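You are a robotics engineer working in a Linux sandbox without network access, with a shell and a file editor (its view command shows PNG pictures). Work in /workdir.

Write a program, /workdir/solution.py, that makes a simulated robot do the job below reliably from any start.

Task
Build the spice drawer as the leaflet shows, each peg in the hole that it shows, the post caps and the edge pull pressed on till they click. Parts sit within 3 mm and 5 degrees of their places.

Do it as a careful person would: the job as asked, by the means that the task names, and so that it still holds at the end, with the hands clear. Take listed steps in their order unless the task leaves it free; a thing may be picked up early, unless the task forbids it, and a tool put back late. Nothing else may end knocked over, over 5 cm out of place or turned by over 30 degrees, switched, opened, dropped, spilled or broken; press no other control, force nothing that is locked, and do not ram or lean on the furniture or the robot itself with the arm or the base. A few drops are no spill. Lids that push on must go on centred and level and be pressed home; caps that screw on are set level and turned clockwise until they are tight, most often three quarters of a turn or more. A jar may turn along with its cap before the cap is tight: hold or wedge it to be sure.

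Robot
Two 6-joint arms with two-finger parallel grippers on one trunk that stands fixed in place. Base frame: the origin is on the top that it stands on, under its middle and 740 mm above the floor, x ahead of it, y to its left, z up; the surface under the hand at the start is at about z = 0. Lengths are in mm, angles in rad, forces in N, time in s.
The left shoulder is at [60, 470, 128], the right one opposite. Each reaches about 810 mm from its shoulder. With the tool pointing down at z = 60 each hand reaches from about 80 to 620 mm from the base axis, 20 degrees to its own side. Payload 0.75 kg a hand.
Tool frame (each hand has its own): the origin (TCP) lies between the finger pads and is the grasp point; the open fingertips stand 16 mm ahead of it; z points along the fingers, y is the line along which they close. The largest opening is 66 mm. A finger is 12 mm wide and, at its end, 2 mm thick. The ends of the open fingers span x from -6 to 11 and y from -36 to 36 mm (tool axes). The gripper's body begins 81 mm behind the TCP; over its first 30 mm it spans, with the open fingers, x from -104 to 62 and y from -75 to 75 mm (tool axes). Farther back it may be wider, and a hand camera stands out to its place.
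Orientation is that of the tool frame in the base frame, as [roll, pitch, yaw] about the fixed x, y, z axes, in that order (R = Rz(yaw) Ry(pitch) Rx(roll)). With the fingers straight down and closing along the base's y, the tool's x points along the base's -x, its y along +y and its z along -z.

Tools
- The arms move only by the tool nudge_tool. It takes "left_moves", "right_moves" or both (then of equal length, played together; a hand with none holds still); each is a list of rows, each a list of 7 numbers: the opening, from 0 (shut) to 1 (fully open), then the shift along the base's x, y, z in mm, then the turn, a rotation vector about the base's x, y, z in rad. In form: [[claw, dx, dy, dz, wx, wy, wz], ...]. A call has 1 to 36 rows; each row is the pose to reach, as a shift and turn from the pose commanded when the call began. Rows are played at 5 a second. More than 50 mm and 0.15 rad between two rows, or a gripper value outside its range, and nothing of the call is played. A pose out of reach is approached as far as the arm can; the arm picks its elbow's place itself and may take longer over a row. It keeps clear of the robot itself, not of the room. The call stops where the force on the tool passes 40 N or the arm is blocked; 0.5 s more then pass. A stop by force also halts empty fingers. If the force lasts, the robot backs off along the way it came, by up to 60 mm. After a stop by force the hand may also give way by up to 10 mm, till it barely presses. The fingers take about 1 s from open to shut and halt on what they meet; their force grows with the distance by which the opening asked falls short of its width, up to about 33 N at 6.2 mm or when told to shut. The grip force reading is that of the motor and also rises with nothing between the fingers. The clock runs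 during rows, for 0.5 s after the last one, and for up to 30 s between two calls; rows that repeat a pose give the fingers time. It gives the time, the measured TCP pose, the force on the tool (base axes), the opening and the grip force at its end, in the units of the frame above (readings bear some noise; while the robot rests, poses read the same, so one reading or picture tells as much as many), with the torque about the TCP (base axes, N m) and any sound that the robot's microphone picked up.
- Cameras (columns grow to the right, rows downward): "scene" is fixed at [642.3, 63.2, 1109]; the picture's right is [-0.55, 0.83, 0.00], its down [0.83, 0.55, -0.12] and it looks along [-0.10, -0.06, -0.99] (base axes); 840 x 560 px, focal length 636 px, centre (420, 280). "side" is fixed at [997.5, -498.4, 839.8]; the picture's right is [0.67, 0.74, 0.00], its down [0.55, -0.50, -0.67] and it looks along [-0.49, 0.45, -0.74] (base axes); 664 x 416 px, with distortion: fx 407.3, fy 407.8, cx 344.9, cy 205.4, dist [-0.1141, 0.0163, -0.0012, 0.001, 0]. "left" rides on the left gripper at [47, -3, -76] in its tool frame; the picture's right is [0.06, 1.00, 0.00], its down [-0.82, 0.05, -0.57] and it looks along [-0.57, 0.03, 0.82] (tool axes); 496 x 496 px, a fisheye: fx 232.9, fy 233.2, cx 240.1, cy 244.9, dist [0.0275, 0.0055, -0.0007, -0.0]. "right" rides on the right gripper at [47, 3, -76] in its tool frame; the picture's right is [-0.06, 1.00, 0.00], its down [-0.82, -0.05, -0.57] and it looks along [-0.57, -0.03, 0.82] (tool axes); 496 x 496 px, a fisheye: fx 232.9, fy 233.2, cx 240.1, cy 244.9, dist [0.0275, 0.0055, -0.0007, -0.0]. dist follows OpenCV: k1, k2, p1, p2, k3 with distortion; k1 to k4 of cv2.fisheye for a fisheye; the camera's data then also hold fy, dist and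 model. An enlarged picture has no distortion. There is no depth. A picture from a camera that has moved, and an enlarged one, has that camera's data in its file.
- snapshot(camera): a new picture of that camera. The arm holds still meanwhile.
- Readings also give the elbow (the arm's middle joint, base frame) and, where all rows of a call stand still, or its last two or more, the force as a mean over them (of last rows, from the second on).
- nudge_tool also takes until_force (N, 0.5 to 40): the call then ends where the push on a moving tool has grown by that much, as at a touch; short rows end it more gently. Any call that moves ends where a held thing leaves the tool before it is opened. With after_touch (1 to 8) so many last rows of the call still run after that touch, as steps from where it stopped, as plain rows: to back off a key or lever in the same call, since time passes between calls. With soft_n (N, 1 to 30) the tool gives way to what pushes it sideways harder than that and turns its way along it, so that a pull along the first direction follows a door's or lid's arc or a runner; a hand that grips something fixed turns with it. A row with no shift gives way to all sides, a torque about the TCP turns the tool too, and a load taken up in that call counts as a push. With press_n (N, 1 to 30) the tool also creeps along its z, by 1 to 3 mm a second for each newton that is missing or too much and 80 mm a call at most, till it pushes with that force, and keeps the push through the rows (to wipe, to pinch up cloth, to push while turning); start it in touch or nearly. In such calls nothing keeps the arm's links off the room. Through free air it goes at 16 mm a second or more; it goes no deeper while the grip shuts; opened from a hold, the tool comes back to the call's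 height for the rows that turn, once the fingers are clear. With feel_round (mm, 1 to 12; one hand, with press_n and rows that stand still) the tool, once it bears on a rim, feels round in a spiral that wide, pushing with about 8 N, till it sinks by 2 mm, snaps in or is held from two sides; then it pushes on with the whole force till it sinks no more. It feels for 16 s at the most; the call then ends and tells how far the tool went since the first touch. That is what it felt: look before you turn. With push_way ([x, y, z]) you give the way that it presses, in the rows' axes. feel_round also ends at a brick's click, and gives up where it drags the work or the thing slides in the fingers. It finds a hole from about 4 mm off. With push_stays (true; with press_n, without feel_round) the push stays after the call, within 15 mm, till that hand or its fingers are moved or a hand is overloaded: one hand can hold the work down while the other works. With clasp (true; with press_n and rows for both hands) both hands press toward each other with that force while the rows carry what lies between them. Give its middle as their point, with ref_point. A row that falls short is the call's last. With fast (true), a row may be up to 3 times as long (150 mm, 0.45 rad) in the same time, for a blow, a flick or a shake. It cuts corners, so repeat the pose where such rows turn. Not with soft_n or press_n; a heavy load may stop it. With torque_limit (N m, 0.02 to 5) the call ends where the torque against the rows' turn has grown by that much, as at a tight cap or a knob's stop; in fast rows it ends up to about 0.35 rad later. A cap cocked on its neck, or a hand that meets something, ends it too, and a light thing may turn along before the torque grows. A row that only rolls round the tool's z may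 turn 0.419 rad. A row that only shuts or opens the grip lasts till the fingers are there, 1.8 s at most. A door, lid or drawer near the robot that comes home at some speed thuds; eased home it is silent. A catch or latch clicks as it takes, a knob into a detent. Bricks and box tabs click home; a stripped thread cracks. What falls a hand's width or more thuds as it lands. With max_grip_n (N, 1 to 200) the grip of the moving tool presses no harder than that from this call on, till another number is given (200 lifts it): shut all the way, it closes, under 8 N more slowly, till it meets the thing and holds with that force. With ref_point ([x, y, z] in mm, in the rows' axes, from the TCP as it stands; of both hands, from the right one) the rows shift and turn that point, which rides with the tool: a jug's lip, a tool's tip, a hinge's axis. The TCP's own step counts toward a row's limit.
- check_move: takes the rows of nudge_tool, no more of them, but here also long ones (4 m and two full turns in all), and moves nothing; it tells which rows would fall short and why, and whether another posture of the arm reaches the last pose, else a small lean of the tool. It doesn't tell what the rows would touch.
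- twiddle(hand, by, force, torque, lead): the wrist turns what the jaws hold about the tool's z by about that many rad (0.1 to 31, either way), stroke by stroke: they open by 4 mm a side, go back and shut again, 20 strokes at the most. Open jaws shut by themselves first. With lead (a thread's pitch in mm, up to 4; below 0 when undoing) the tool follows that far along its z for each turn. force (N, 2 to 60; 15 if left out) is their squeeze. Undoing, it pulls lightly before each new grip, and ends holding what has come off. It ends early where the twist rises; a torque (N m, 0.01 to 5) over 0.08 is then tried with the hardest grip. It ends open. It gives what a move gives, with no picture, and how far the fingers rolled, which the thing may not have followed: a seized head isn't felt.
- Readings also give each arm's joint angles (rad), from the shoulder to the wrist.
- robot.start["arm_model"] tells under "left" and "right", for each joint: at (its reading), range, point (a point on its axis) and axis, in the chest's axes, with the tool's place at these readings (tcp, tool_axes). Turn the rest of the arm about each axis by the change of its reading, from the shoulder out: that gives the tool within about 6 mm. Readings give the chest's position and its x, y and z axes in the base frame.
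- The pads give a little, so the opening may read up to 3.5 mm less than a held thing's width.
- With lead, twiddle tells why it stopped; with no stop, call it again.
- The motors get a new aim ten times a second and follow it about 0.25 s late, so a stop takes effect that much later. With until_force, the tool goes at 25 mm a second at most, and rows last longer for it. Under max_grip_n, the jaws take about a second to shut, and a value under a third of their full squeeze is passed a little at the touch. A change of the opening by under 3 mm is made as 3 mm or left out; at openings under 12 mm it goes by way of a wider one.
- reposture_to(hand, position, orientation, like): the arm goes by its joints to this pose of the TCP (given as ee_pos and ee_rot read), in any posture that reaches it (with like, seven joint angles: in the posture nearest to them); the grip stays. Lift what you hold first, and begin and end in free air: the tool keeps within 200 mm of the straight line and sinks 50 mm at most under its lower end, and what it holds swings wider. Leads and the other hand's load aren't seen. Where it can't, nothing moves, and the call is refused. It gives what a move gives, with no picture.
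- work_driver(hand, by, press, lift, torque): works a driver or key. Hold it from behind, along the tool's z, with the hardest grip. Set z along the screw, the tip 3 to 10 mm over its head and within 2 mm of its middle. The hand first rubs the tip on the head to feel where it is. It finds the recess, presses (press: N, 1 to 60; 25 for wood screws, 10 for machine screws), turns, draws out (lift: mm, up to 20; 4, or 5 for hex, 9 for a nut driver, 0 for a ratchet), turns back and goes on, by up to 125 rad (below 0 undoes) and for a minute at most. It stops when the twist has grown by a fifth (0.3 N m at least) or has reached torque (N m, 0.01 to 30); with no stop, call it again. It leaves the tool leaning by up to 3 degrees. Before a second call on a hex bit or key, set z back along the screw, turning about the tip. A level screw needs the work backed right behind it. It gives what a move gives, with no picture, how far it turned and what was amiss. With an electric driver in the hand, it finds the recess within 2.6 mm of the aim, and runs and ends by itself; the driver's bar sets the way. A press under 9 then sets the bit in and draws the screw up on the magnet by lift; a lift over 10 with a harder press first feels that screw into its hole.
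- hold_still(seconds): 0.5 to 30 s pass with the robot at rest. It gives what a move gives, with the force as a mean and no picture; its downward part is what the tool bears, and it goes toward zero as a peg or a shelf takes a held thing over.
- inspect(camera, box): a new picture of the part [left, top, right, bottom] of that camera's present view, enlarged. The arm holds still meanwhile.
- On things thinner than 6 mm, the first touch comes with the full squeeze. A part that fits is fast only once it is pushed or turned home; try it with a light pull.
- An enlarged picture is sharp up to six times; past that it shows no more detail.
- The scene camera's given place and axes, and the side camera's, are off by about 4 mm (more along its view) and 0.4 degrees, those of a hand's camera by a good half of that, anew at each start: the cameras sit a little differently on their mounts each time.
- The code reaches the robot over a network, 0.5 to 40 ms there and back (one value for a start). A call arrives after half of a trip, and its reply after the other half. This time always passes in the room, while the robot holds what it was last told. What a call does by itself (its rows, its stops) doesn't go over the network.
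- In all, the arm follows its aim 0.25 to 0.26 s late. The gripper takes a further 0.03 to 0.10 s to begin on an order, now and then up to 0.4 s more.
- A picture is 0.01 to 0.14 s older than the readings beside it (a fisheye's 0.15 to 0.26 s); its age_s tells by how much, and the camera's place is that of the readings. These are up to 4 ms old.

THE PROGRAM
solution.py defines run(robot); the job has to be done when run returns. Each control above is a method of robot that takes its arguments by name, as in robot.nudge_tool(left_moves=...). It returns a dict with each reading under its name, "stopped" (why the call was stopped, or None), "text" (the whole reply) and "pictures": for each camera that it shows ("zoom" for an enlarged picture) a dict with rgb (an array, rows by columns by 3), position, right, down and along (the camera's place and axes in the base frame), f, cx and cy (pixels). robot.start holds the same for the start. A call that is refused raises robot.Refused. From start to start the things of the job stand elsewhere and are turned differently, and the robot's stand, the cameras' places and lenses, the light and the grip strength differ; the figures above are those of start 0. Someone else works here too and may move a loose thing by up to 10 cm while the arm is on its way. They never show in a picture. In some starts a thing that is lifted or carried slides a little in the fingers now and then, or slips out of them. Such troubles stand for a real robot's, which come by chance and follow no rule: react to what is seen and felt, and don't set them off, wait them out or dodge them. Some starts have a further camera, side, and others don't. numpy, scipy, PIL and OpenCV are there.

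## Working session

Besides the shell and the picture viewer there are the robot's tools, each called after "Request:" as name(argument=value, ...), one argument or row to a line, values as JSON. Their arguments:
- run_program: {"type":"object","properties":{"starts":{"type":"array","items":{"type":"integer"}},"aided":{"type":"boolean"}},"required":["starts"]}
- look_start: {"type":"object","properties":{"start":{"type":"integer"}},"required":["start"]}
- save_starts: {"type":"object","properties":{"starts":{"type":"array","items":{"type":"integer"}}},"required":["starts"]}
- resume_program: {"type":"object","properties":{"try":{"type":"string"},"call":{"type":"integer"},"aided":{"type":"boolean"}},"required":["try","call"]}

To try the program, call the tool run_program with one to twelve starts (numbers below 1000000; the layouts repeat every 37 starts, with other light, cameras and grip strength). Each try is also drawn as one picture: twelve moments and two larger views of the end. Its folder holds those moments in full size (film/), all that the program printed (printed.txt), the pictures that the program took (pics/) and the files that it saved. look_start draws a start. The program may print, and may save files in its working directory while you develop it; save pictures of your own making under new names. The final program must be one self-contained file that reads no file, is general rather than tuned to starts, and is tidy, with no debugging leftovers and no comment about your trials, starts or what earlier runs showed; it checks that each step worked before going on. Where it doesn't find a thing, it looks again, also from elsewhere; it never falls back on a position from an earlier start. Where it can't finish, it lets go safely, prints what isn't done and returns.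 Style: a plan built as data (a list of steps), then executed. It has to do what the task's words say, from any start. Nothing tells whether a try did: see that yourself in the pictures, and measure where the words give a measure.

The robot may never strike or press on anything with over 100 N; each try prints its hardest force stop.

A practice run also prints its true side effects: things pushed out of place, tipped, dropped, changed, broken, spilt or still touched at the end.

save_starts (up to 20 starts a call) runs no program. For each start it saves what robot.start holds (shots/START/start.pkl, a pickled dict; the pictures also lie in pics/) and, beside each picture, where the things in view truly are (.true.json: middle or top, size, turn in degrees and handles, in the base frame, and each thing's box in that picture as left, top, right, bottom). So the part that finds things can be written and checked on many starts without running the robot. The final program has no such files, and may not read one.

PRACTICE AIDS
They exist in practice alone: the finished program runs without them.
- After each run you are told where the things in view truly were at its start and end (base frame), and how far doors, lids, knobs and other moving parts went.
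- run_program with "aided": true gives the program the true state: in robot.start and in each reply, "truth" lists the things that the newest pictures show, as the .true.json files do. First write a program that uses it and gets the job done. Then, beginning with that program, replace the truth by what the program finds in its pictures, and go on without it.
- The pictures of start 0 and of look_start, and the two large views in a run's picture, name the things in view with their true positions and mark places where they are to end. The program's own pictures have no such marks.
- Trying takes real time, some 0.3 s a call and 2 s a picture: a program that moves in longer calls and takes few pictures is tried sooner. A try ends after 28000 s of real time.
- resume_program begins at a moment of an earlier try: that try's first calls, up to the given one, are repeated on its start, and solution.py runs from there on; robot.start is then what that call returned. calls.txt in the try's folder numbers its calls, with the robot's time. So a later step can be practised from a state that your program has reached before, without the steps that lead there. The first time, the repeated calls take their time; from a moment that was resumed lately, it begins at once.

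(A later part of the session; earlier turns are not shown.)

```bash
cd /workdir && cat src/carry.py src/plan.py
```

```text
# ---------------------------------------------------------------- picking up, passing and carrying

NEARBY, ASIDE = offset_grid((6, 1), (6, 1), (4, 2), 0, 0, (2, 2)), offset_grid(0, (6, 1), (4, 2), 0, 0, (2, 1))
SLID, HELD_OUT = offset_grid((24, 2), 0, (24, 2), 0, (40, 2), 0), offset_grid((8, 1), (8, 1), (8, 1), 0, 0, 0)


def arrive(arm, T, start, tolerance):
    """Comes slowly from start to a tool pose, and once more with its miss made up if that is too large."""
    aim = T
    for _ in range(3):
        arm.go(shifted(start, aim[:3, 3] - T[:3, 3]), speed=12)
        arm.go(aim, speed=5)
        miss = arm.T[:3, 3] - T[:3, 3]
        if (np.abs(miss @ T[:3, :3]) < tolerance).all():
            return
        aim = shifted(aim, -0.5 * miss)


def lay_on_pads(arm):
    """Takes the faces of what a hand holds to lie flat on the pads, wherever it has slid between them."""
    arm.load.local = small_pose(as_vector(arm.load.local @ arm.grasp) * (1, 0, 1, 0, 1, 0)) @ inv(arm.grasp)


def close_on(arm, part, grip):
    arm.grip(0, rows=2)
    log('  closed', arm.hand[0], arm.width, 'off', vec(inv(arm.T) @ part.T @ grip.G), 'F', arm.reading('grasp_force'))  #dev
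    if not -4 < arm.width - grip.width < 2.5:
        part.kind.shun(grip.G)
        arm.grip(grip.width + PICK_SPREAD)
        arm.stand()
        arm.go(arm.T @ at(0, 0, -STAND_OFF), speed=8)
        raise Trouble(f"the fingers didn't close on the {part.kind.name}")
    arm.stand()
    part.put(part.T, arm)
    arm.load, arm.load_width, arm.grasp = part, grip.width, grip.G
    lay_on_pads(arm)


def check_hold(arm):
    if not arm.holds:
        raise Trouble(f"the {arm.load.kind.name} slipped out of the fingers")


def reach_for(cell, part, grip):
    """Brings the open fingers round a part."""
    arm = grip.arm
    arm.grip(grip.width + PICK_SPREAD)
    near = part.T @ grip.G @ at(0, 0, -STAND_OFF)
    cell.travel_near(arm, [near @ at(0, 0, -40), shifted(near, 40 * UP), shifted(near @ at(0, 0, -15), 15 * UP), near])
    sigma = EDGE_ON if part.kind.long else LEANING if part.kind in (PEG_KIND, POST_KIND) else STANDING
    for offsets in (ASIDE if part.kind.long else NEARBY, None):
        bodies = cell.from_hands({arm: around((part.T @ grip.G)[:3, 3], 35)}, {part: sigma}, cell.fixtures, offsets)
        if bodies[part].score < SEEN:
            cell.forget(part)
            raise Trouble(f"the {part.kind.name} isn't where it was")
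        cell.believe(bodies, [part])
        if offsets is not None:
            if part.kind.marks and turn_about_if_wrong(cell, part, cell.last_views):
                raise Trouble(f"the {part.kind.name} stands the other way round")
            arm.go(part.T @ grip.G @ at(0, 0, -STAND_OFF), speed=12)
    arrive(arm, part.T @ grip.G, part.T @ grip.G @ at(0, 0, -20), (2.0, 2.5, 2.0))


def pick_up(cell, part, grip):
    try:
        reach_for(cell, part, grip)
    except Trouble:
        part.kind.shun(grip.G)
        raise
    close_on(grip.arm, part, grip)
    grip.arm.go(shifted(grip.arm.T, UP * LIFT), speed=6)
    check_hold(grip.arm)
    cell.back_off(grip.arm)


def look_at_load(cell, arm, used, points):
    """Has both hands measure how a part lies in the fingers of one, and where it is among the used things."""
    part = arm.load
    check_hold(arm)
    lay_on_pads(arm)
    bodies = cell.from_hands({arm: points, arm.other: np.vstack([points, part.corners])}, {part: HELD}, used, SLID)
    if bodies[part].score < SEEN:
        raise Trouble(f"the {part.kind.name} can't be made out in the fingers")
    cell.believe(bodies, [part])


def hold_out(cell, part, meeting):
    cell.travel(part.holder, meeting @ inv(part.local))
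    check_hold(part.holder)


def pass_over(cell, part, meeting, grip):
    giver, taker = part.holder, grip.arm
    hold_out(cell, part, meeting)
    taker.grip(grip.width + PASS_SPREAD)
    near = part.T @ grip.G @ at(0, 0, -STAND_OFF)
    cell.travel_near(taker, [near @ at(0, 0, -35), near @ at(0, 0, -15), near])
    sigma = (1.5, 5, 1.5, 2, 0.7, 2) if part.kind.long else (5, 5, 5, 2, 2, 2)
    for offsets in (HELD_OUT * (0.25, 1, 0.25, 1, 1, 1) if part.kind.long else HELD_OUT, None):
        body = cell.from_hands({taker: around((part.T @ grip.G)[:3, 3], 35)}, {part: sigma}, (), offsets)[part]
        check_hold(giver)
        if body.score < SEEN:
            raise Trouble(f"the {part.kind.name} can't be made out for the hand-over")
        taker.bias = squared_up(part.T @ inv(body.T) @ taker.bias)
        if offsets is not None:
            taker.go(part.T @ grip.G @ at(0, 0, -STAND_OFF + 8), speed=12)
    arrive(taker, part.T @ grip.G, part.T @ grip.G @ at(0, 0, -20), (1.5, 2.5, 1.5))
    close_on(taker, part, grip)
    giver.load = None
    giver.relax()
    giver.grip(giver.load_width + RELEASE_SPREAD, rows=2)
    giver.stand()
    giver.go(giver.T @ at(0, 0, -STAND_OFF - 15), speed=10)
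    check_hold(taker)
    cell.park(giver)


def find_route(cell, step, parts):
    """The part in a hand, or else the best of these parts at rest, and the way for it to the hand that can do the step."""
    kind, obstacles, ends = step.kind, cell.obstacles(*[part for part in parts if cell.on_board(part)]), {}
    for arm in cell.arms:
        ends[arm] = grips_at(arm, kind, cell.board.T @ step.release, step.rise, RELEASE_SPREAD, obstacles, kind.blindness())
        ends[arm].cost += step.strain(arm, cell.board.T, ends[arm].G)
    for arm in cell.arms:
        if arm.load:
            grip = Grips(arm, inv(arm.load.local)[None], np.array([arm.load_width]), np.zeros(1))
            return arm.load, best_route(kind, [Route(step.costs(cell, arm).min(), [grip[0]], [])], [grip], ends, obstacles)
    best = None, Route(np.inf, [], [])
    for most in (1, 3):
        for part in parts:
            best = min(best, (part, route_from_rest(kind, part.T, ends, cell.obstacles(part), most)), key=lambda way: way[1].cost)
            if best[1].cost < 1:
                break
        if np.isfinite(best[1].cost):
            break
    return best


def fetch(cell, step, parts):
    """Gets one of the parts into the hand that can do the step; gives that arm."""
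    part, route = find_route(cell, step, parts)
    if route.meetings and isinstance(part.holder, Arm):
        hold_out(cell, part, route.meetings[0])
        cell.watch(part.holder, part.T[None])
        look_at_load(cell, part.holder, (), part.corners)
        cell.park(part.holder.other)
        part, route = find_route(cell, step, parts)
    if np.isinf(route.cost):
        raise NoWay(f"there is no way to get a {step.kind.name} to its place")
    log(' route %.1f' % route.cost, part.T[:3, 3], [(g.arm.hand[0], g.G[:3, 3], 'h%.0f p%.2f r%d' % (np.arctan2(g.G[1, 2], g.G[0, 2]) / DEG, np.arccos(-g.G[2, 2]), g.G[2, 0] > 0)) for g in route.grips])  #dev
    if not isinstance(part.holder, Arm):
        pick_up(cell, part, route.grips[0])
    for meeting, grip in zip(route.meetings, route.grips[1:]):
        pass_over(cell, part, meeting, grip)
    return part.holder


def table_spots(cell, part, arm, rests):
    """Poses in which a part could rest on the table on an arm's side and in view from above, and how far each is from all other things."""
    grid = np.meshgrid(np.arange(220, 621, 40), arm.side * np.arange(180, 501, 40), np.arange(-150, 181, 30) * DEG)
    x, y, yaw = (a.ravel() for a in grid)
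    poses = np.concatenate([pose(np.c_[x, y, 0 * x]) @ rot_z(yaw) @ rest for rest in rests])
    poses[:, 2, 3] = -(poses[:, 2, :3] @ part.kind.shape.corners.T).min(1)
    lens = cell.link.lenses["scene"]
    poses = poses[lens.inside(lens.project(apply(inv(cell.scene), poses[:, :3, 3])), 35)]
    others = Blocks.joined([ROBOT_FRAME] + [t.kind.shape.blocks.at(t.T) for t in cell.things if t is not part])
    return poses, part.kind.shape.blocks.at(poses).clearance(others, 70.0)


def set_down(cell, arm):
    """Lays what a hand holds on a free spot of the table, as flat as it can."""
    part = arm.load
    poses, room = table_spots(cell, part, arm, part.kind.rests + [pose(R=part.T[:3, :3])])
    cost = access_cost(arm, poses @ inv(part.local), arm.load_width, LIFT, RELEASE_SPREAD, cell.obstacles())
    put_down(cell, arm, poses[np.argmin(np.minimum(cost, 1e3) + 1e3 * (room < 15) - room / 30 + np.linspace(0, 5, len(poses)))])


def put_down(cell, arm, T):
    tool = T @ inv(arm.load.local)
    cell.travel_near(arm, [shifted(tool, UP * height) for height in (60, LIFT)])
    check_hold(arm)
    arm.bear([shifted(tool, UP * 8)], np.zeros(3), np.zeros(3), speed=8)
    arm.bear([tool], -2 * UP, np.zeros(3), speed=3)
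    release(cell, arm, T)


def release(cell, arm, T, holder=None, weight=0.0):
    """Opens the fingers, as wide as there is room for, on a part that is held down at T with a weight, and draws them back."""
    arm.relax(weight)
    part, arm.load = arm.load, None
    part.put(T, holder)
    widths = np.minimum(66, arm.load_width + np.array([26, 20, 14, RELEASE_SPREAD]))
    way = arm.T @ np.array([at(0, 0, -share * STAND_OFF) for share in (0, 0.4, 1)])
    room = np.array([hand_blocks(width, arm.load_width).at(way).clearance(cell.obstacles(part), 4.0).min() for width in widths])
    arm.grip(widths[np.argmax(room > room[-1] - 0.5)], rows=2)
    arm.go(way[-1], speed=7)


# ---------------------------------------------------------------- choosing grips and hand-overs

PICK_SPREAD, PASS_SPREAD, RELEASE_SPREAD = 20.0, 17.0, 9.0
STAND_OFF, LIFT, HAND_OVER_COST = 45.0, 32.0, 2.5


@dataclass
class Grips:
    """Grips of one hand on a part: tool poses in the part's frame, widths and costs."""
    arm: object
    G: np.ndarray
    width: np.ndarray
    cost: np.ndarray

    def __getitem__(self, some):
        return Grips(self.arm, self.G[some], self.width[some], self.cost[some])

    def sample(self, count):
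        """The best few and an even spread of the others that can be used."""
        order = np.argsort(self.cost)[:np.isfinite(self.cost).sum()]
        return self[order[np.unique((np.linspace(0, 1, count) ** 1.5 * (len(order) - 1)).astype(int))] if len(order) else order]


@dataclass
class Route:
    """The grips by which a part travels, and its poses where one hand passes it to the next."""
    cost: float
    grips: list
    meetings: list


def reach_cost(arm, tools, rise):
    """The worst awkwardness at a grip, backed off from it, and lifted with the part."""
    return np.max([awkwardness(arm.posture(T)) for T in (tools, tools @ at(0, 0, -STAND_OFF), shifted(tools, UP * rise))], 0)


def tightness(tools, widths, spread, obstacles):
    """A cost for how near the hand comes to the obstacles on its way to a grip; infinite if it touches."""
    room = np.full(len(tools), 8.0)
    for width, back in itertools.product(np.unique(widths), (0, 0.4, 1)):
        some = (widths == width) & (room > 1)
        if some.any():
            hand = hand_blocks(min(66, width + spread), width).at(tools[some] @ at(0, 0, -back * STAND_OFF))
            room[some] = np.minimum(room[some], hand.clearance(obstacles, 8.0))
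    return np.where(room > 1, 1.5 * ramp(room, 8, 1) ** 2, np.inf)


def access_cost(arm, tools, width, rise, spread, obstacles):
    """What it costs a hand to work at each of the tool poses."""
    cost, width = np.full(tools.shape[:-2], np.inf), np.broadcast_to(width, tools.shape[:-2])
    some = tools[..., 2, 2] < 0.1
    cost[some] = reach_cost(arm, tools[some], rise)
    some = np.isfinite(cost)
    cost[some] += tightness(tools[some], width[some], spread, obstacles)
    some = np.isfinite(cost)
    cost[some] += 2 / np.maximum(ramp(link_blocks(arm.shoulder, arm.posture(tools[some])).clearance(obstacles, 20.0), 4, 20), 1e-9) - 2
    return np.where(cost < 50, cost, np.inf)


def grips_at(arm, kind, T, rise, spread, obstacles, extra=0.0):
    """All of a hand's grips on a part at T: one row for each turn that leaves the part the same."""
    G, width, weakness = kind.grips
    G = kind.turns[:, None] @ G
    return Grips(arm, G, np.broadcast_to(width, G.shape[:2]), access_cost(arm, T @ G, width, rise, spread, obstacles) + weakness + extra)


def meeting_tools(arm):
    """Poses over the middle of the table at which a hand can comfortably hold a part out."""
    grid = np.meshgrid((370, 430, 490), (-70, 0, 70), (200, 250), np.arange(-135, 16, 15) * DEG * arm.side,
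                       np.arange(0, 1.7, 0.2), np.arange(-150, 151, 30) * DEG)
    x, y, z, heading, pitch, roll = (a.ravel() for a in grid)
    tools = tool_pose(np.c_[x, y, z], heading, pitch) @ rot_z(roll)
    cost = reach_cost(arm, tools, 0) + (z - 200) / 500
    return tools[cost < 1.2], cost[cost < 1.2]


def fitting_pairs(givers, takers, count):
    """For the cheapest givers' grips, the best of the takers' that can hold the part at the same time: a cost and two indices."""
    depths, radii = np.array([12, 2, -15, -45, -95, -150]), np.array([5, 7, 9, 14, 25, 35])
    spines = [g.G[:, None, :3, 3] + depths[:, None] * g.G[:, None, :3, 2] for g in (givers, takers)]
    cost = givers.cost[:, None] + takers.cost
    for i, j in itertools.product(range(len(depths)), repeat=2):
        cost[norm(spines[0][:, None, i] - spines[1][:, j]) < radii[i] + radii[j]] = np.inf
    giving, taking = (hand_blocks(g.width.max() + spread, g.width.min(), 3.0) for g, spread in ((givers, RELEASE_SPREAD), (takers, PASS_SPREAD)))
    best, partner = np.full(len(cost), np.inf), np.zeros(len(cost), int)
    for _ in range(40):
        cost[cost >= np.minimum(best[:, None], np.sort(best)[:count][-1])] = np.inf
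        a, b = np.unravel_index(np.argsort(cost, None)[:min(800, np.isfinite(cost).sum())], cost.shape)
        if not len(a):
            break
        between = inv(givers.G[a]) @ takers.G[b]
        room = taking.at(between).clearance(giving)
        some = room > 2.5
        for T in (between @ at(0, 0, -30), at(0, 0, 30) @ between):
            room[some] = np.minimum(room[some], taking.at(T[some]).clearance(giving))
        for i, j, total in zip(a, b, np.where(room > 2.5, cost[a, b] + 2 * ramp(room, 10, 2.5) ** 2, np.inf)):
            if total < best[i]:
                best[i], partner[i] = total, j
        cost[a, b] = np.inf
    return [(best[i], i, partner[i]) for i in np.argsort(best)[:count] if np.isfinite(best[i])]


def hand_overs(kind, givers, tails, obstacles, count=30):
    """Routes that begin with one of the givers' grips and go on, by a hand-over, with one of the tails."""
    if not len(givers.G) or not tails:
        return []
    takers = Grips(givers.arm.other, *map(np.array, zip(*[(r.grips[0].G, r.grips[0].width, r.cost) for r in tails])))
    tools, ease = meeting_tools(givers.arm)
    routes = []
    for cost, i, j in fitting_pairs(givers, takers, count):
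        parts = tools @ inv(givers.G[i])
        total = ease + reach_cost(takers.arm, parts @ takers.G[j], 0)
        best = np.argsort(total)[:60:4]
        sides = [Blocks.joined([hand_blocks(g.width + PASS_SPREAD).at(parts[best] @ g.G @ at(0, 0, -back)) for back in (0, STAND_OFF)]
                               + [link_blocks(g.arm.shoulder, g.arm.posture(parts[best] @ g.G))]) for g in (givers[i], takers[j])]
        room = Blocks.joined(sides + [kind.shape.blocks.at(parts[best])]).clearance(obstacles, 25.0)
        best = best[(room >= 25) & np.isfinite(total[best])]
        if len(best):
            routes.append(Route(cost + total[best[0]] + HAND_OVER_COST, [givers[i]] + tails[j].grips, [parts[best[0]]] + tails[j].meetings))
    return routes


def best_route(kind, direct, givers, ends, obstacles, most=3):
    """The cheapest of the direct routes and those with hand-overs from the givers' grips to each arm's ends (as grips_at gives them)."""
    routes, tails, turns = [Route(np.inf, [], [])] + direct, {}, kind.turns[::max(1, len(kind.turns) // 8)]
    for arm in ends:
        last = Grips(arm, *kind.grips[:2], ends[arm].cost.min(0)).sample(220)
        tails[arm] = [Route(cost, [Grips(arm, T @ G, width, cost)], []) for T in turns for G, width, cost in zip(last.G, last.width, last.cost)]
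    for more in reversed(range(most)):
        for grips in givers:
            least = grips.cost.min(initial=np.inf) + min([r.cost for r in tails[grips.arm.other]], default=np.inf) + HAND_OVER_COST
            if least < min(r.cost for r in routes):
                routes += hand_overs(kind, grips, tails[grips.arm.other], obstacles)
        if not more or np.isfinite(min(r.cost for r in routes)):
            break
        tails = {arm: hand_overs(kind, Grips(arm, *kind.grips).sample(120), tails[arm.other], obstacles, 120) for arm in ends}
    return min(routes, key=lambda r: r.cost)


def route_from_rest(kind, T, ends, obstacles, most):
    """The cheapest route for a part that rests at T."""
    direct, givers = [], []
    for arm in ends:
        starts = grips_at(arm, kind, T, LIFT, PICK_SPREAD, obstacles)
        first = starts[starts.cost.argmin(0), np.arange(starts.cost.shape[1])]
        total = first.cost + ends[arm].cost.min(0)
        direct.append(Route(total.min(), [first[total.argmin()]], []))
        givers.append(first.sample(220))
    return best_route(kind, direct, givers, ends, obstacles, most)
```

```bash
cd /workdir && cat src/cell.py src/survey.py
```

```text
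# ---------------------------------------------------------------- the robot among its things

TABLE = Blocks.of(box(-300, 1000, -1000, 1000, -100, 0))
ROBOT_FRAME = Blocks.of([box(-80, 90, -70, 70, 0, 1200)] + [square(half, 0, top, 60, 470 * side) for side in (-1, 1) for half, top in ((112, 45), (68, 175))])
PARKED = {hand: joints(SHOULDER[hand], tool_pose((300, 500 * side, 320), 0, 0.1)) for hand, side in SIDE.items()}
STANDING, LEANING, EDGE_ON = (4, 4, 0.4, 1.0, 0.3, 3), (3, 3, 0.4, 2, 2, 3), (1, 4, 0.4, 1.0, 0.3, 3)
HELD = (4, 0.8, 4, 0.8, 4, 0.8)
CAMERA_OFF = offset_grid((3, 3), (3, 3), 0, (2.5, 0.5), (2.5, 0.5), (1, 1))
GONE, SEEN, WELL_SEEN = 0.3, 0.45, 0.7


class Thing:
    """A part or a fixture. Its pose is kept in the frame of the thing or arm that holds it."""

    def __init__(self, kind, T, holder=None):
        self.kind, self.fitted, self.score = kind, False, WELL_SEEN
        self.put(T, holder)

    def put(self, T, holder=None):
        self.holder, self.local = holder, squared_up(T if holder is None else inv(holder.T) @ T)

    @property
    def T(self):
        return self.local if self.holder is None else self.holder.T @ self.local

    @property
    def corners(self):
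        return apply(self.T, self.kind.shape.corners)

    @property
    def pivot(self):
        """The frame in which it is apt to shift: between the pads if held, else under its middle, with z as upright as may be."""
        if isinstance(self.holder, Arm):
            return inv(self.local) @ PAD_MIDDLE @ rot_y(np.arctan2(*self.holder.T[2, [0, 2]]))
        return SAME if self.T[2, 2] > 0.9 else inv(self.T) @ pose(apply(self.T, self.kind.shape.middle))


class Cell:
    """The arms, the cameras, and what is known of the things on the table."""

    def __init__(self, robot):
        self.link = Link(robot)
        self.arms = left, right = [Arm(self.link, hand) for hand in SIDE]
        left.other, right.other = right, left
        self.scene = self.link.lenses["scene"].T
        self.things, self.board, self.home, self.wood, self.last_views = [], None, None, {}, []
        self.random = np.random.default_rng(0)

    def add(self, kind, T, holder=None):
        self.things.append(Thing(kind, T, holder))
        return self.things[-1]

    def forget(self, part):
        part.fitted = False
        self.things.remove(part)

    @property
    def drawer(self):
        """The drawer bottom and all that is fitted to it."""
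        return [t for t in self.things if t is self.board or t.fitted]

    @property
    def fixtures(self):
        return [t for t in self.things if t.kind in (BOTTOM_KIND, TRAY_KIND, RACK_KIND)]

    def on_board(self, part):
        return self.level(part.T[:3, 3]) == self.board.T[2, 3]

    def loose(self, kind):
        return [t for t in self.things if t.kind is kind and not t.fitted]

    def lacks(self, kind):
        return sum(t.kind is kind for t in self.things) < STOCK.count(kind)

    def level(self, point, inset=0.0):
        """The height of the top under a point."""
        for fixture in self.fixtures:
            low, high = fixture.kind.shape.boxes[0]
            if (np.abs(apply(inv(fixture.T), point) - (low + high) / 2) < (high - low) / 2 - inset)[:2].all():
                return fixture.T[2, 3]
        return 0.0

    # ---- keeping clear

    def obstacles(self, *but):
        standing = [t for t in self.things if t not in but and not isinstance(t.holder, Arm)]
        return Blocks.joined([TABLE, ROBOT_FRAME] + [t.kind.shape.blocks.at(t.T, t.kind.margin) for t in standing])

    @staticmethod
    def bulk(arm, read):
        """The arm's links, hand and load with the joints at these readings."""
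        tools = arm.modelled(read, arm.error)
        parts = [link_blocks(arm.shoulder, read + arm.error[:6]).at(SAME), hand_blocks(max(arm.width, 66 * arm.claw), margin=2).at(tools)]
        return Blocks.joined(parts + ([arm.load.kind.shape.blocks.at(tools @ arm.load.local)] if arm.load else []))

    def travel(self, arm, goal):
        """Takes an arm to a tool pose, or to joint readings, by a way that keeps clear of everything."""
        arm.renew_aim()
        arm.stand()
        arm.bias = SAME
        start, goal = arm.meant, goal if goal.ndim == 1 else arm.joints_for(goal)
        fixed = Blocks.joined([self.obstacles(), self.bulk(arm.other, arm.other.read_joints())])
        ends = self.bulk(arm, np.array([start, goal]))
        tight = ends.clearance(fixed, 30.0)

        def shortfall(vias):
            stops = [start, *vias, goal]
            path = np.vstack([np.linspace(a, b, int(np.abs(b - a).max() / 0.04) + 2) for a, b in zip(stops, stops[1:])])
            if (path[:, 4] < min(0.25, start[4], goal[4])).any() or (path < JOINT_LOW).any() or (path > JOINT_HIGH).any():
                return np.inf
            away = norm(forward(arm.base, path)[:, None, :3, 3] - forward(arm.base, np.array([start, goal]))[:, :3, 3])
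            wanted = np.minimum(22, (tight - 3 + 0.12 * away).min(1))
            return (wanted - self.bulk(arm, path).clearance(fixed, 22.0)).max()

        best = (np.inf, [])
        for vias in self.detours(arm, start, goal):
            best = min(best, (shortfall(vias), vias), key=lambda way: way[0])
            if best[0] <= 0:
                break
        if best[0] > 0: log('  travel', arm.hand[0], goal, 'vias', len(best[1]), 'short %.1f' % best[0], tight)  #dev
        if best[0] > 6:
            raise Trouble(f"no clear way for the {arm.hand} arm")
        arm.swing(*best[1], goal)

    def travel_near(self, arm, poses):
        """Travels to the first of the tool poses that is within reach and well clear, or else to the clearest."""
        arm.bias = SAME
        read = arm.joints_for(np.array(poses))
        room = self.bulk(arm, read).clearance(self.obstacles(), 15.0)
        self.travel(arm, read[np.argmax(room - 100 * np.isinf(awkwardness(read + arm.error[:6])) - 100 * (read[:, 2] < 0.35))])

    def detours(self, arm, start, goal):
        """Lists of postures to pass on the way, the shortest first."""
        def raised(q, height):
            up = arm.joints_for(shifted(arm.modelled(q, arm.error), UP * height))
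            return up if np.isfinite(awkwardness(up)) else q - [0, height / norm(forward(arm.base, q)[:2, 3] - arm.base[:2]), 0, 0, 0, 0]

        for first, last in sorted(itertools.product((0, 50, 100, 170), repeat=2), key=sum):
            yield [raised(q, height) for q, height in ((start, first), (goal, last)) if height]
        for _ in range(150):
            first, last = self.random.choice((0, 30, 80, 150), 2)
            middle = start + (goal - start) * self.random.uniform(0.2, 0.8, 6) + self.random.normal([0, -0.3, 0.1, 0, 0, 0], 0.25)
            yield [raised(start, first), middle, raised(goal, last)]

    def back_off(self, arm):
        """Takes a hand straight out from among things: upward, or if empty along its fingers where that is clearer."""
        arm.stand()
        ways = []
        for way in [UP] + ([] if arm.load else [-arm.T[:3, 2]]):
            poses = shifted(arm.T, np.arange(0, 125, 8)[:, None] * way)
            read = arm.joints_for(poses)
            room = self.bulk(arm, read).clearance(self.obstacles(), 8.0)
            last = np.argmax(room - 100 * (read[:, 2] < min(0.45, read[0, 2])))
            ways.append((room[1:last + 1].min(initial=8.0), last, poses[last]))
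        _, last, T = max(ways, key=lambda way: way[0])
        if last:
            arm.go(T, speed=6)

    def park(self, *arms):
        for arm in arms or self.arms:
            if np.abs(arm.read_joints() - PARKED[arm.hand]).max() > 0.1:
                self.travel(arm, PARKED[arm.hand])

    # ---- looking

    def eye(self, camera):
        return next((arm.camera for arm in self.arms if arm.hand == camera), self.scene)

    def sight(self, views, free=(), used=(), sigma=None):
        """Sets up a fit of the free things (each with its spread) and, if sigma is given, the cameras, helped by the used things;
        all else only hides. Gives the sight, and the bodies of the things and of the cameras, these by their names."""
        cameras = {view.camera: Body(None, self.eye(view.camera), sigma) for view in views}

        def body(shape, T, holder, *more):
            carrier = cameras.get(holder.hand) if isinstance(holder, Arm) else None
            return Body(shape, T if carrier is None else inv(carrier.T) @ T, *more, carrier=carrier)

        things = {t: body(t.kind.shape, t.T, t.holder, free[t] if t in free else None, t in free or t in used, t.pivot) for t in self.things}
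        robot = [body(shape, T, arm, None, False) for arm in self.arms for shape, T in arm.shapes]
        return Sight({view: cameras[view.camera] for view in views}, [*things.values(), *robot]), things | cameras

    def from_above(self, free):
        """Fits things in a close-up from the scene camera; gives their bodies, and leaves it to the caller to believe them."""
        sight, bodies = self.sight([self.link.close_up("scene", self.scene, np.vstack([t.corners for t in free]))], free)
        sight.refine((10, 6, 3, 2))
        shown('above', sight, bodies, free, self)  #dev
        return bodies

    def from_hands(self, targets, free, used, offsets=None):
        """Fits things, and the cameras if there are used things to go by, in two pictures from each of the hands: a whole one and
        a close-up of its target points. The free things are first sought at the offsets. Gives the bodies."""
        pairs = [(self.link.picture(arm.hand), self.link.close_up(arm.hand, arm.camera, points, 3.0)) for arm, points in targets.items()]
        self.last_views = [view for pair in pairs for view in pair]
        dump(self, self.last_views, free, used, offsets)  #dev
        return self.fit_views(pairs, free, used, offsets)  #dev

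    def fit_views(self, pairs, free, used, offsets):  #dev
        sight, bodies = self.sight(self.last_views, free, used, (2.5, 2.5, 2.5, 1, 1, 1) if used else None)
        biases = {bodies[arm.hand]: arm.bias for arm in self.arms if arm.hand in bodies}
        starts = [inv(biases.get(b, SAME)) @ b.T for b in sight.free]
        scenery = [b for b in sight.bodies if b.used and b.carrier is None]
        for pair in pairs if used else ():
            camera = sight.views[pair[0]]
            Sight(dict.fromkeys(pair, camera), sight.bodies).only(camera, scenery, sight.search(camera, CAMERA_OFF, pair[:1], scenery))
        view, slack = (pairs[0][0], 2) if len(pairs) == 1 else (pairs[1][1], 3)
        for body in [bodies[t] for t in free if offsets is not None]:
            sight.only(body, [body], sight.search(body, offsets, [view], [body], slack, keep=4))
        sight.refine((4, 2), starts)
        shown('hand ' + ' '.join(pair[0].camera[0] for pair in pairs), sight, bodies, free, self)  #dev
        for group in ([t for t in used if t not in free], [t for t in used if t is self.board]):
            scores, counts = np.array([(bodies[t].score, bodies[t].count) for t in group]).reshape(-1, 2).T
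            if counts.sum() > 80 and scores @ counts < SEEN * counts.sum():
                raise Trouble("things aren't where they were")
        return bodies

    def believe(self, bodies, things=()):
        """Takes over fitted poses: first those of the hands' cameras, then those of the things."""
        for arm in self.arms:
            if arm.hand in bodies:
                arm.correct(bodies[arm.hand].T)
        for thing in things:
            thing.put(bodies[thing].placed, thing.holder)

    def watch(self, arm, poses):
        """Takes the other hand to where it sees an arm's load from the side as that goes through the poses, and is out of its way."""
        watcher, part = arm.other, arm.load
        watcher.grip(66)
        watcher.bias = SAME
        tools = poses @ inv(part.local)
        swept = [self.bulk(arm, q) for q in arm.joints_for(np.array([arm.T, *tools, tools[-1] @ at(0, 0, -STAND_OFF)]))]
        points = part.kind.shape.points[self.random.permutation(len(part.kind.shape.points))[:60]]
        points = np.array([apply(T, points) for T in poses])
        grid = np.meshgrid(np.arange(0, 360, 15) * DEG, np.arange(30, 81, 12) * DEG, np.arange(4) * np.pi / 2, (0, 0.25), (130, 170, 220, 280, 350))
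        heading, pitch, roll, lean, distance = (a.ravel() for a in grid)
        eyes = tool_pose(points.mean((0, 1)), heading, pitch) @ rot_z(roll) @ pose(-distance[:, None] * UP)
        posts = eyes @ rot_y(lean) @ pose(-HAND_CAMERA)
        cost = awkwardness(watcher.posture(posts)) / 2 + 4 * (1 - np.abs(eyes[:, :3, 2] @ tools[0, :3, 1])) + distance / 150
        posts, cost = posts[np.isfinite(cost)], cost[np.isfinite(cost)]
        room = self.bulk(watcher, watcher.joints_for(posts)).clearance(Blocks.joined([self.obstacles(), *swept]), 40.0)
        cost += 2 * ramp(room, 40, 18) + 100 * ramp(room, 18, -20)
        posts, cost = posts[np.argsort(cost)[:80]], np.sort(cost)[:80]
        standing = [(t.kind.shape, t.T) for t in self.things if not isinstance(t.holder, Arm)]
        screens = [Group(standing + [(arm.shapes[0][0], T)]) for T in tools]
        fingers, lens = watcher.shapes[0][0], self.link.lenses[watcher.hand]
        for (i, T), (screen, P) in itertools.product(enumerate(posts), zip(screens, points)):
            camera = T @ watcher.camera_in_tool
            hidden = screen.hides(camera[:3, 3], P) | fingers.hides(HAND_CAMERA, apply(inv(T), P))
            cost[i] += 6 * (hidden | ~lens.inside(lens.project(apply(inv(camera), P)), 25)).mean() / len(poses)
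        log('  watch %.1f' % cost.min(), (posts[cost.argmin()] @ watcher.camera_in_tool)[:3, 3] - points.mean((0, 1)), 'y', tools[0, :3, 1])  #dev
        self.travel(watcher, posts[cost.argmin()])


# ---------------------------------------------------------------- taking stock

LEAFLET_LEAN = rot_y(-29.5 * DEG)
IN_RACK = [(BACK_KIND, at(-100, 0, 0, -90)), (RIBBED_KIND, at(-50, 0, 0, -90)), (PLAIN_KIND, at(0, 0, 0, 90)), (LONG_KIND, at(50, 0, 0, 90)),
           (SHORT_KIND, at(100, -75, 0, 90)), (SHORT_KIND, at(100, 75, 0, 90)), (FRONT_KIND, at(-150, 0, 0, 90))]
ON_TRAY = ([(CAP_KIND, at(40, y, 8.1)) for y in TRAY_ROW] + [(POST_KIND, at(-100, y)) for y in TRAY_ROW]
           + [(PULL_KIND, at(105, 0, 17.2))] + [(PEG_KIND, at(-30, y)) for y in TRAY_ROW])
PLACES = {RACK_KIND: IN_RACK, TRAY_KIND: ON_TRAY}
STOCK = [kind for kind, _ in IN_RACK + ON_TRAY]
LOOKOUTS = [((400, 400, 300), -2.0, 0.1), ((470, 330, 250), -1.2, 0.0), ((400, 440, 250), 0.3, -0.2)]
ON_A_TOP = (8, 8, 0.01, 0.01, 0.01, 3)


def clear_the_view(cell):
    """Lifts each arm from the shoulder and swings it to its own side."""
    for arm in cell.arms:
        q = arm.read_joints()
        reach = norm(arm.T[:2, 3] - arm.base[:2])
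        arm.swing(q - [0, max(0.02, (350 - arm.T[2, 3]) / reach), 0, 0, 0, 0], PARKED[arm.hand])
        arm.renew_aim()


def lookouts(cell):
    """Names one camera after another, with the arms placed anew for each view of the table."""
    cell.park()
    yield "scene"
    for arm in cell.arms:
        for point, heading, pitch in LOOKOUTS:
            cell.travel(arm, tool_pose(np.multiply(point, (1, arm.side, 1)), arm.side * heading, pitch))
            yield from ("scene", arm.hand)
        cell.park(arm)


def seek(cell, kind, finder, *more):
    """Looks from one place after another till the finder gives something."""
    for camera in lookouts(cell):
        found = finder(cell, camera, cell.link.picture(camera), kind, *more)
        if found is not None:
            cell.park()
            return found
    raise Trouble(f"the {kind.name} wasn't found")


def unexplained(cell, camera, view, colour):
    """How much each pixel looks like the colour, leaving out the robot, the known parts and the leaflet."""
    sight, bodies = cell.sight([view])
    known = np.zeros((view.height, view.width), np.uint8)
    for body in set(sight.bodies) - {bodies[t] for t in cell.fixtures}:
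        paint(known, view, SAME, body.shape, sight.in_camera(body, view))
    return likeness(view.tint - cell.wood.get(camera, cell.wood["scene"]), colour) * (1 - cv2.dilate(known, np.ones((3, 3))))


def best_fit(cell, camera, shape, poses, sigma, pivot=None, but=()):
    """Of rough poses of a shape, the one that fits a close-up best, as a body. The things in but hide nothing."""
    found = []
    for T in poses:
        view = cell.link.close_up(camera, cell.eye(camera), apply(T, shape.corners), 4.0)
        sight, bodies = cell.sight([view])
        body = Body(shape, T, sigma, pivot=inv(T) @ pose(apply(T, shape.middle)) if pivot is None else pivot)
        sight.bodies = [b for b in sight.bodies if b not in [bodies[t] for t in but]] + [body]
        sight.best_of(body, sight.search(body, offset_grid((9, 1), (9, 1), 0, 0, 0, (4, 1)), [view], [body], slack=3) + [body.T])
        shown('fit ' + camera, sight, {None: body}, [None], cell)  #dev
        found.append(body)
    return max(found, key=lambda body: body.score * ramp(body.count, 0, 25), default=Body(shape, SAME))


def find_board(cell, camera, view, kind):
    """Finds the drawer bottom, and sets the scene camera's pose right by it."""
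    board = Body(BOTTOM, spot_board(view, cell.eye(camera)), (20, 20, 0.01, 0.01, 0.01, 5))
    Sight({view: Body(None, cell.eye(camera))}, [board]).refine((5, 3))
    scene = Body(None, cell.scene, (4, 4, 8, 0.4, 0.4, 0.4))
    close = cell.link.close_up("scene", cell.scene, apply(board.T, BOTTOM.corners))
    if Sight({close: scene}, [board]).refine((12, 6, 3, 2)) < WELL_SEEN:
        return None
    cell.scene, cell.home, cell.wood["scene"] = scene.T, board.T, wood_tint(close, scene.T, board.T)
    return cell.add(kind, board.T)


def follow(cell, fixture):
    """Looks where a fixture stands now, with all that is on it, as it may have been pushed; gives how far it has gone."""
    before, corners = fixture.T, fixture.corners
    things = [t for t in cell.things if fixture in (t, t.holder)]
    group = Group([(t.kind.shape, inv(before) @ t.T) for t in things])
    body = best_fit(cell, "scene", group, [before], ON_A_TOP, SAME, things)
    if body.score < 0.8 * fixture.score or gap(body.T, before)[0] > 5:
        view, rough = cell.link.picture("scene"), Body(group, before)
        poses = Sight({view: Body(None, cell.scene)}, [rough]).search(rough, offset_grid((111, 3), (111, 3), 0, 0, 0, (30, 1.5)), [view], [rough])
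        moved = best_fit(cell, "scene", group, poses, ON_A_TOP, SAME, things)
        body = moved if moved.score > body.score + 0.05 else body
    log('  follow', fixture.kind.name, '%.2f' % body.score, vec(inv(before) @ body.T), 'from home %s' % vec(inv(cell.home) @ body.T) if fixture is cell.board else '')  #dev
    if body.score > SEEN:
        fixture.put(body.T)
        fixture.score = body.score
    elif fixture is cell.board:
        raise Trouble("the drawer bottom wasn't found again")
    return np.abs(corners - fixture.corners).max()


def find_leaflet(cell, camera, view, kind):
    rough = spot(view, cell.eye(camera), unexplained(cell, camera, view, kind.colour), LEAFLET, turned([LEAFLET_LEAN], range(-15, 16, 3)), 2)
    sheet = best_fit(cell, camera, LEAFLET, [T for _, T in rough], (15, 15, 3, 1, 2, 3), inv(LEAFLET_LEAN))
    return cell.add(kind, sheet.T) if sheet.score > GONE else None


def read_leaflet(cell, camera, view, kind):
    """Gives the holes that the leaflet shows for the pegs."""
    sheet = cell.loose(kind)[0].T
    drawing = apply(sheet, [(0, y, z) for y in (70, 185) for z in (0, 100)])
    return read_drawing(cell.link.close_up(camera, cell.eye(camera), drawing), cell.eye(camera), sheet)


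def find_holder(cell, camera, view, kind, top, marks):
    """Finds the rack or the tray by the first few parts on it."""
    places = PLACES[kind]
    group = Group([(k.shape, T) for k, T in places[:marks]])
    like = unexplained(cell, camera, view, places[0][0].colour)
    rough = spot(view, cell.eye(camera), like, group, turned([at(0, 0, top)], range(-24, 25, 3)), 3)
    body = best_fit(cell, camera, Group([(group, SAME), (kind.shape, SAME)]), [T for score, T in rough if score > 0.7 * rough[0][0]], ON_A_TOP)
    if body.score < SEEN:
        return None
    holder = cell.add(kind, body.T)
    for part, place in places:
        cell.add(part, body.T @ place, holder)
    return holder


def turn_about_if_wrong(cell, part, views):
    """Turns a part about in the mind if the pictures clearly show its marks so; says whether they did."""
    middle, axes = apply(part.T, part.kind.shape.middle * (1, 0, 1)), part.T[:3, [1, 2] if part.kind.long else [0, 1]].T
    ways, evidence = [part.T, turned_about(part.T, middle, np.pi * max(axes, key=lambda axis: abs(axis[2])))], []
    for T in ways:
        part.put(T, part.holder)
        sight, _ = cell.sight(views)
        sight.bodies.append(Body(part.kind.marks, T, (0.5, 0.5, 0.5, 0.1, 0.1, 0.1)))
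        sight.refine((5, 3))
        evidence.append((sight.bodies[-1].score - (0.3 if part.kind.long else 0.5)) * sight.bodies[-1].count)
    log('  marks', part.kind.name, np.array(evidence))  #dev
    wrong = evidence[1] > evidence[0] + 10
    part.put(ways[int(wrong)], part.holder)
    return wrong


def find_part(cell, camera, view, kind):
    """Looks all over the table for one more part of a kind, in each way that it can rest."""
    eye, stances = cell.eye(camera), []
    for rest in kind.rests:
        stances += turned([rest], range(0, 360 // (len(kind.turns) if abs(rest[2, 2]) > 0.9 else 1), 4 if kind.long else 15))
    like = unexplained(cell, camera, view, kind.colour)
    rough = spot(view, eye, like if kind.long else without_long_patches(view, eye, like, 140), kind.shape, stances, 5, level=cell.level)
    body = best_fit(cell, camera, kind.shape, [T for score, T in rough if score > max(0.2, 0.7 * rough[0][0])], (8, 8, 1, 3, 3, 4))
    if body.score * ramp(body.count, 0, 25) < 0.5:
        return None
    ray, corners = apply(body.T, kind.shape.middle) - eye[:3, 3], apply(body.T, kind.shape.corners)
    part = cell.add(kind, shifted(body.T, -ray / ray[2] * min(p[2] - cell.level(p, 4) for p in corners)))
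    if kind.marks:
        turn_about_if_wrong(cell, part, [cell.link.close_up(camera, eye, around(apply(part.T, kind.shape.middle), 45), 5.0)])
    return part


def check_parts(cell):
    """Looks for each part where it was last, and in the empty places of the tray and the rack; forgets those that aren't there."""
    for fixture in cell.fixtures:
        for kind, place in PLACES.get(fixture.kind, ()):
            if cell.lacks(kind) and all(gap(fixture.T @ place, t.T)[0] > 15 for t in cell.things if t.kind is kind):
                cell.add(kind, fixture.T @ place, fixture)
    parts = [t for t in cell.things if t.kind in STOCK and not isinstance(t.holder, Arm)]
    while parts:
        near = [t for t in parts if t.holder is parts[0].holder and gap(t.T, parts[0].T)[0] < 350]
        bodies = cell.from_above({part: (1, 1, 0.2, 0.3, 0.3, 1) for part in near})
        for part in near:
            parts.remove(part)
            if bodies[part].score < (GONE if part.fitted else SEEN) and bodies[part].count > 5:
                cell.forget(part)
            elif not part.fitted:
                part.put(bodies[part].T, part.holder)


def look_round(cell):
    """Takes stock of the fixtures and the parts from above."""
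    for fixture in cell.fixtures:
        follow(cell, fixture)
    check_parts(cell)
    for kind in STOCK:
        if cell.lacks(kind):
            find_part(cell, "scene", cell.link.picture("scene"), kind)


def sight_board(cell, arm):
    """Has a hand look at the drawer bottom and the tray, and learn from it where it truly is."""
    view = cell.link.picture(arm.hand)
    sight, bodies = cell.sight([view], (), [t for t in cell.things if t.kind in (BOTTOM_KIND, TRAY_KIND, PEG_KIND)], (15, 15, 15, 4, 4, 4))
    camera, seen = bodies[arm.hand], [b for b in sight.bodies if b.used]
    grid = offset_grid(0, 0, (8, 8), (4, 0.7), (4, 0.7), (3, 1)) if arm.sightings else offset_grid(0, 0, (15, 15), (11, 1), (11, 1), (8, 2))
    share = sight.best_of(camera, sight.search(camera, grid, [view], seen, slack=3, keep=3 if arm.sightings else 8) + [camera.T], (12, 8, 4, 2))
    shown('cal', sight, bodies, [], cell)  #dev
    if share > 0.5:
        before = arm.camera  #dev
        arm.learn(camera.T, camera.spread)
        cell.wood[arm.hand] = wood_tint(view, camera.T, cell.board.T)
        log('  cal %.2f' % share, vec(inv(before) @ camera.T), vec(inv(arm.camera) @ camera.T))  #dev


def sight_fingers(cell, arm):
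    """Has a hand look at its own open fingers, to learn where its camera sits."""
    view = cell.link.picture(arm.hand)
    mount, fingers = Body(None, arm.mount, (2.3, 2.3, 2.3, 0.1, 0.1, 0.1)), Body(OPEN_FINGERS, SAME)
    sight = Sight({view: mount}, [fingers])
    if sight.best_of(mount, sight.search(mount, offset_grid((6, 0.7), (6, 0.7), (6, 1.5), 0, 0, 0), [view], [fingers], slack=1), (4, 3, 2)) > 0.7:
        log('mount', as_vector(inv(arm.mount) @ mount.T), fingers.score)  #dev
        arm.mount = mount.T


def calibrate(cell, arm):
    """Learns how an arm's readings err, from looks at the drawer bottom from a few sides."""
    side, arm.error, arm.sightings = arm.side, np.zeros(15), []
    for offset, heading, pitch in [((10, 110, 190), -0.6, 0.45), ((-30, 60, 140), -1.4, 0.6), ((40, 110, 120), -0.3, 0.8), ((20, 60, 110), -0.9, 0.75)]:
        T = tool_pose(cell.board.T[:3, 3] + np.multiply(offset, (1, side, 1)), side * heading, pitch)
        while arm.posture(T)[2] < 0.95:
            T = shifted(T, (-5, 5 * side, 0))
        cell.travel(arm, T)
        if not arm.sightings:
            sight_fingers(cell, arm)
        sight_board(cell, arm)
    cell.park(arm)
    if follow(cell, cell.board) > 3 or len(arm.sightings) < 2:
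        raise Trouble(f"the {arm.hand} hand didn't get a steady view of the drawer bottom")
```

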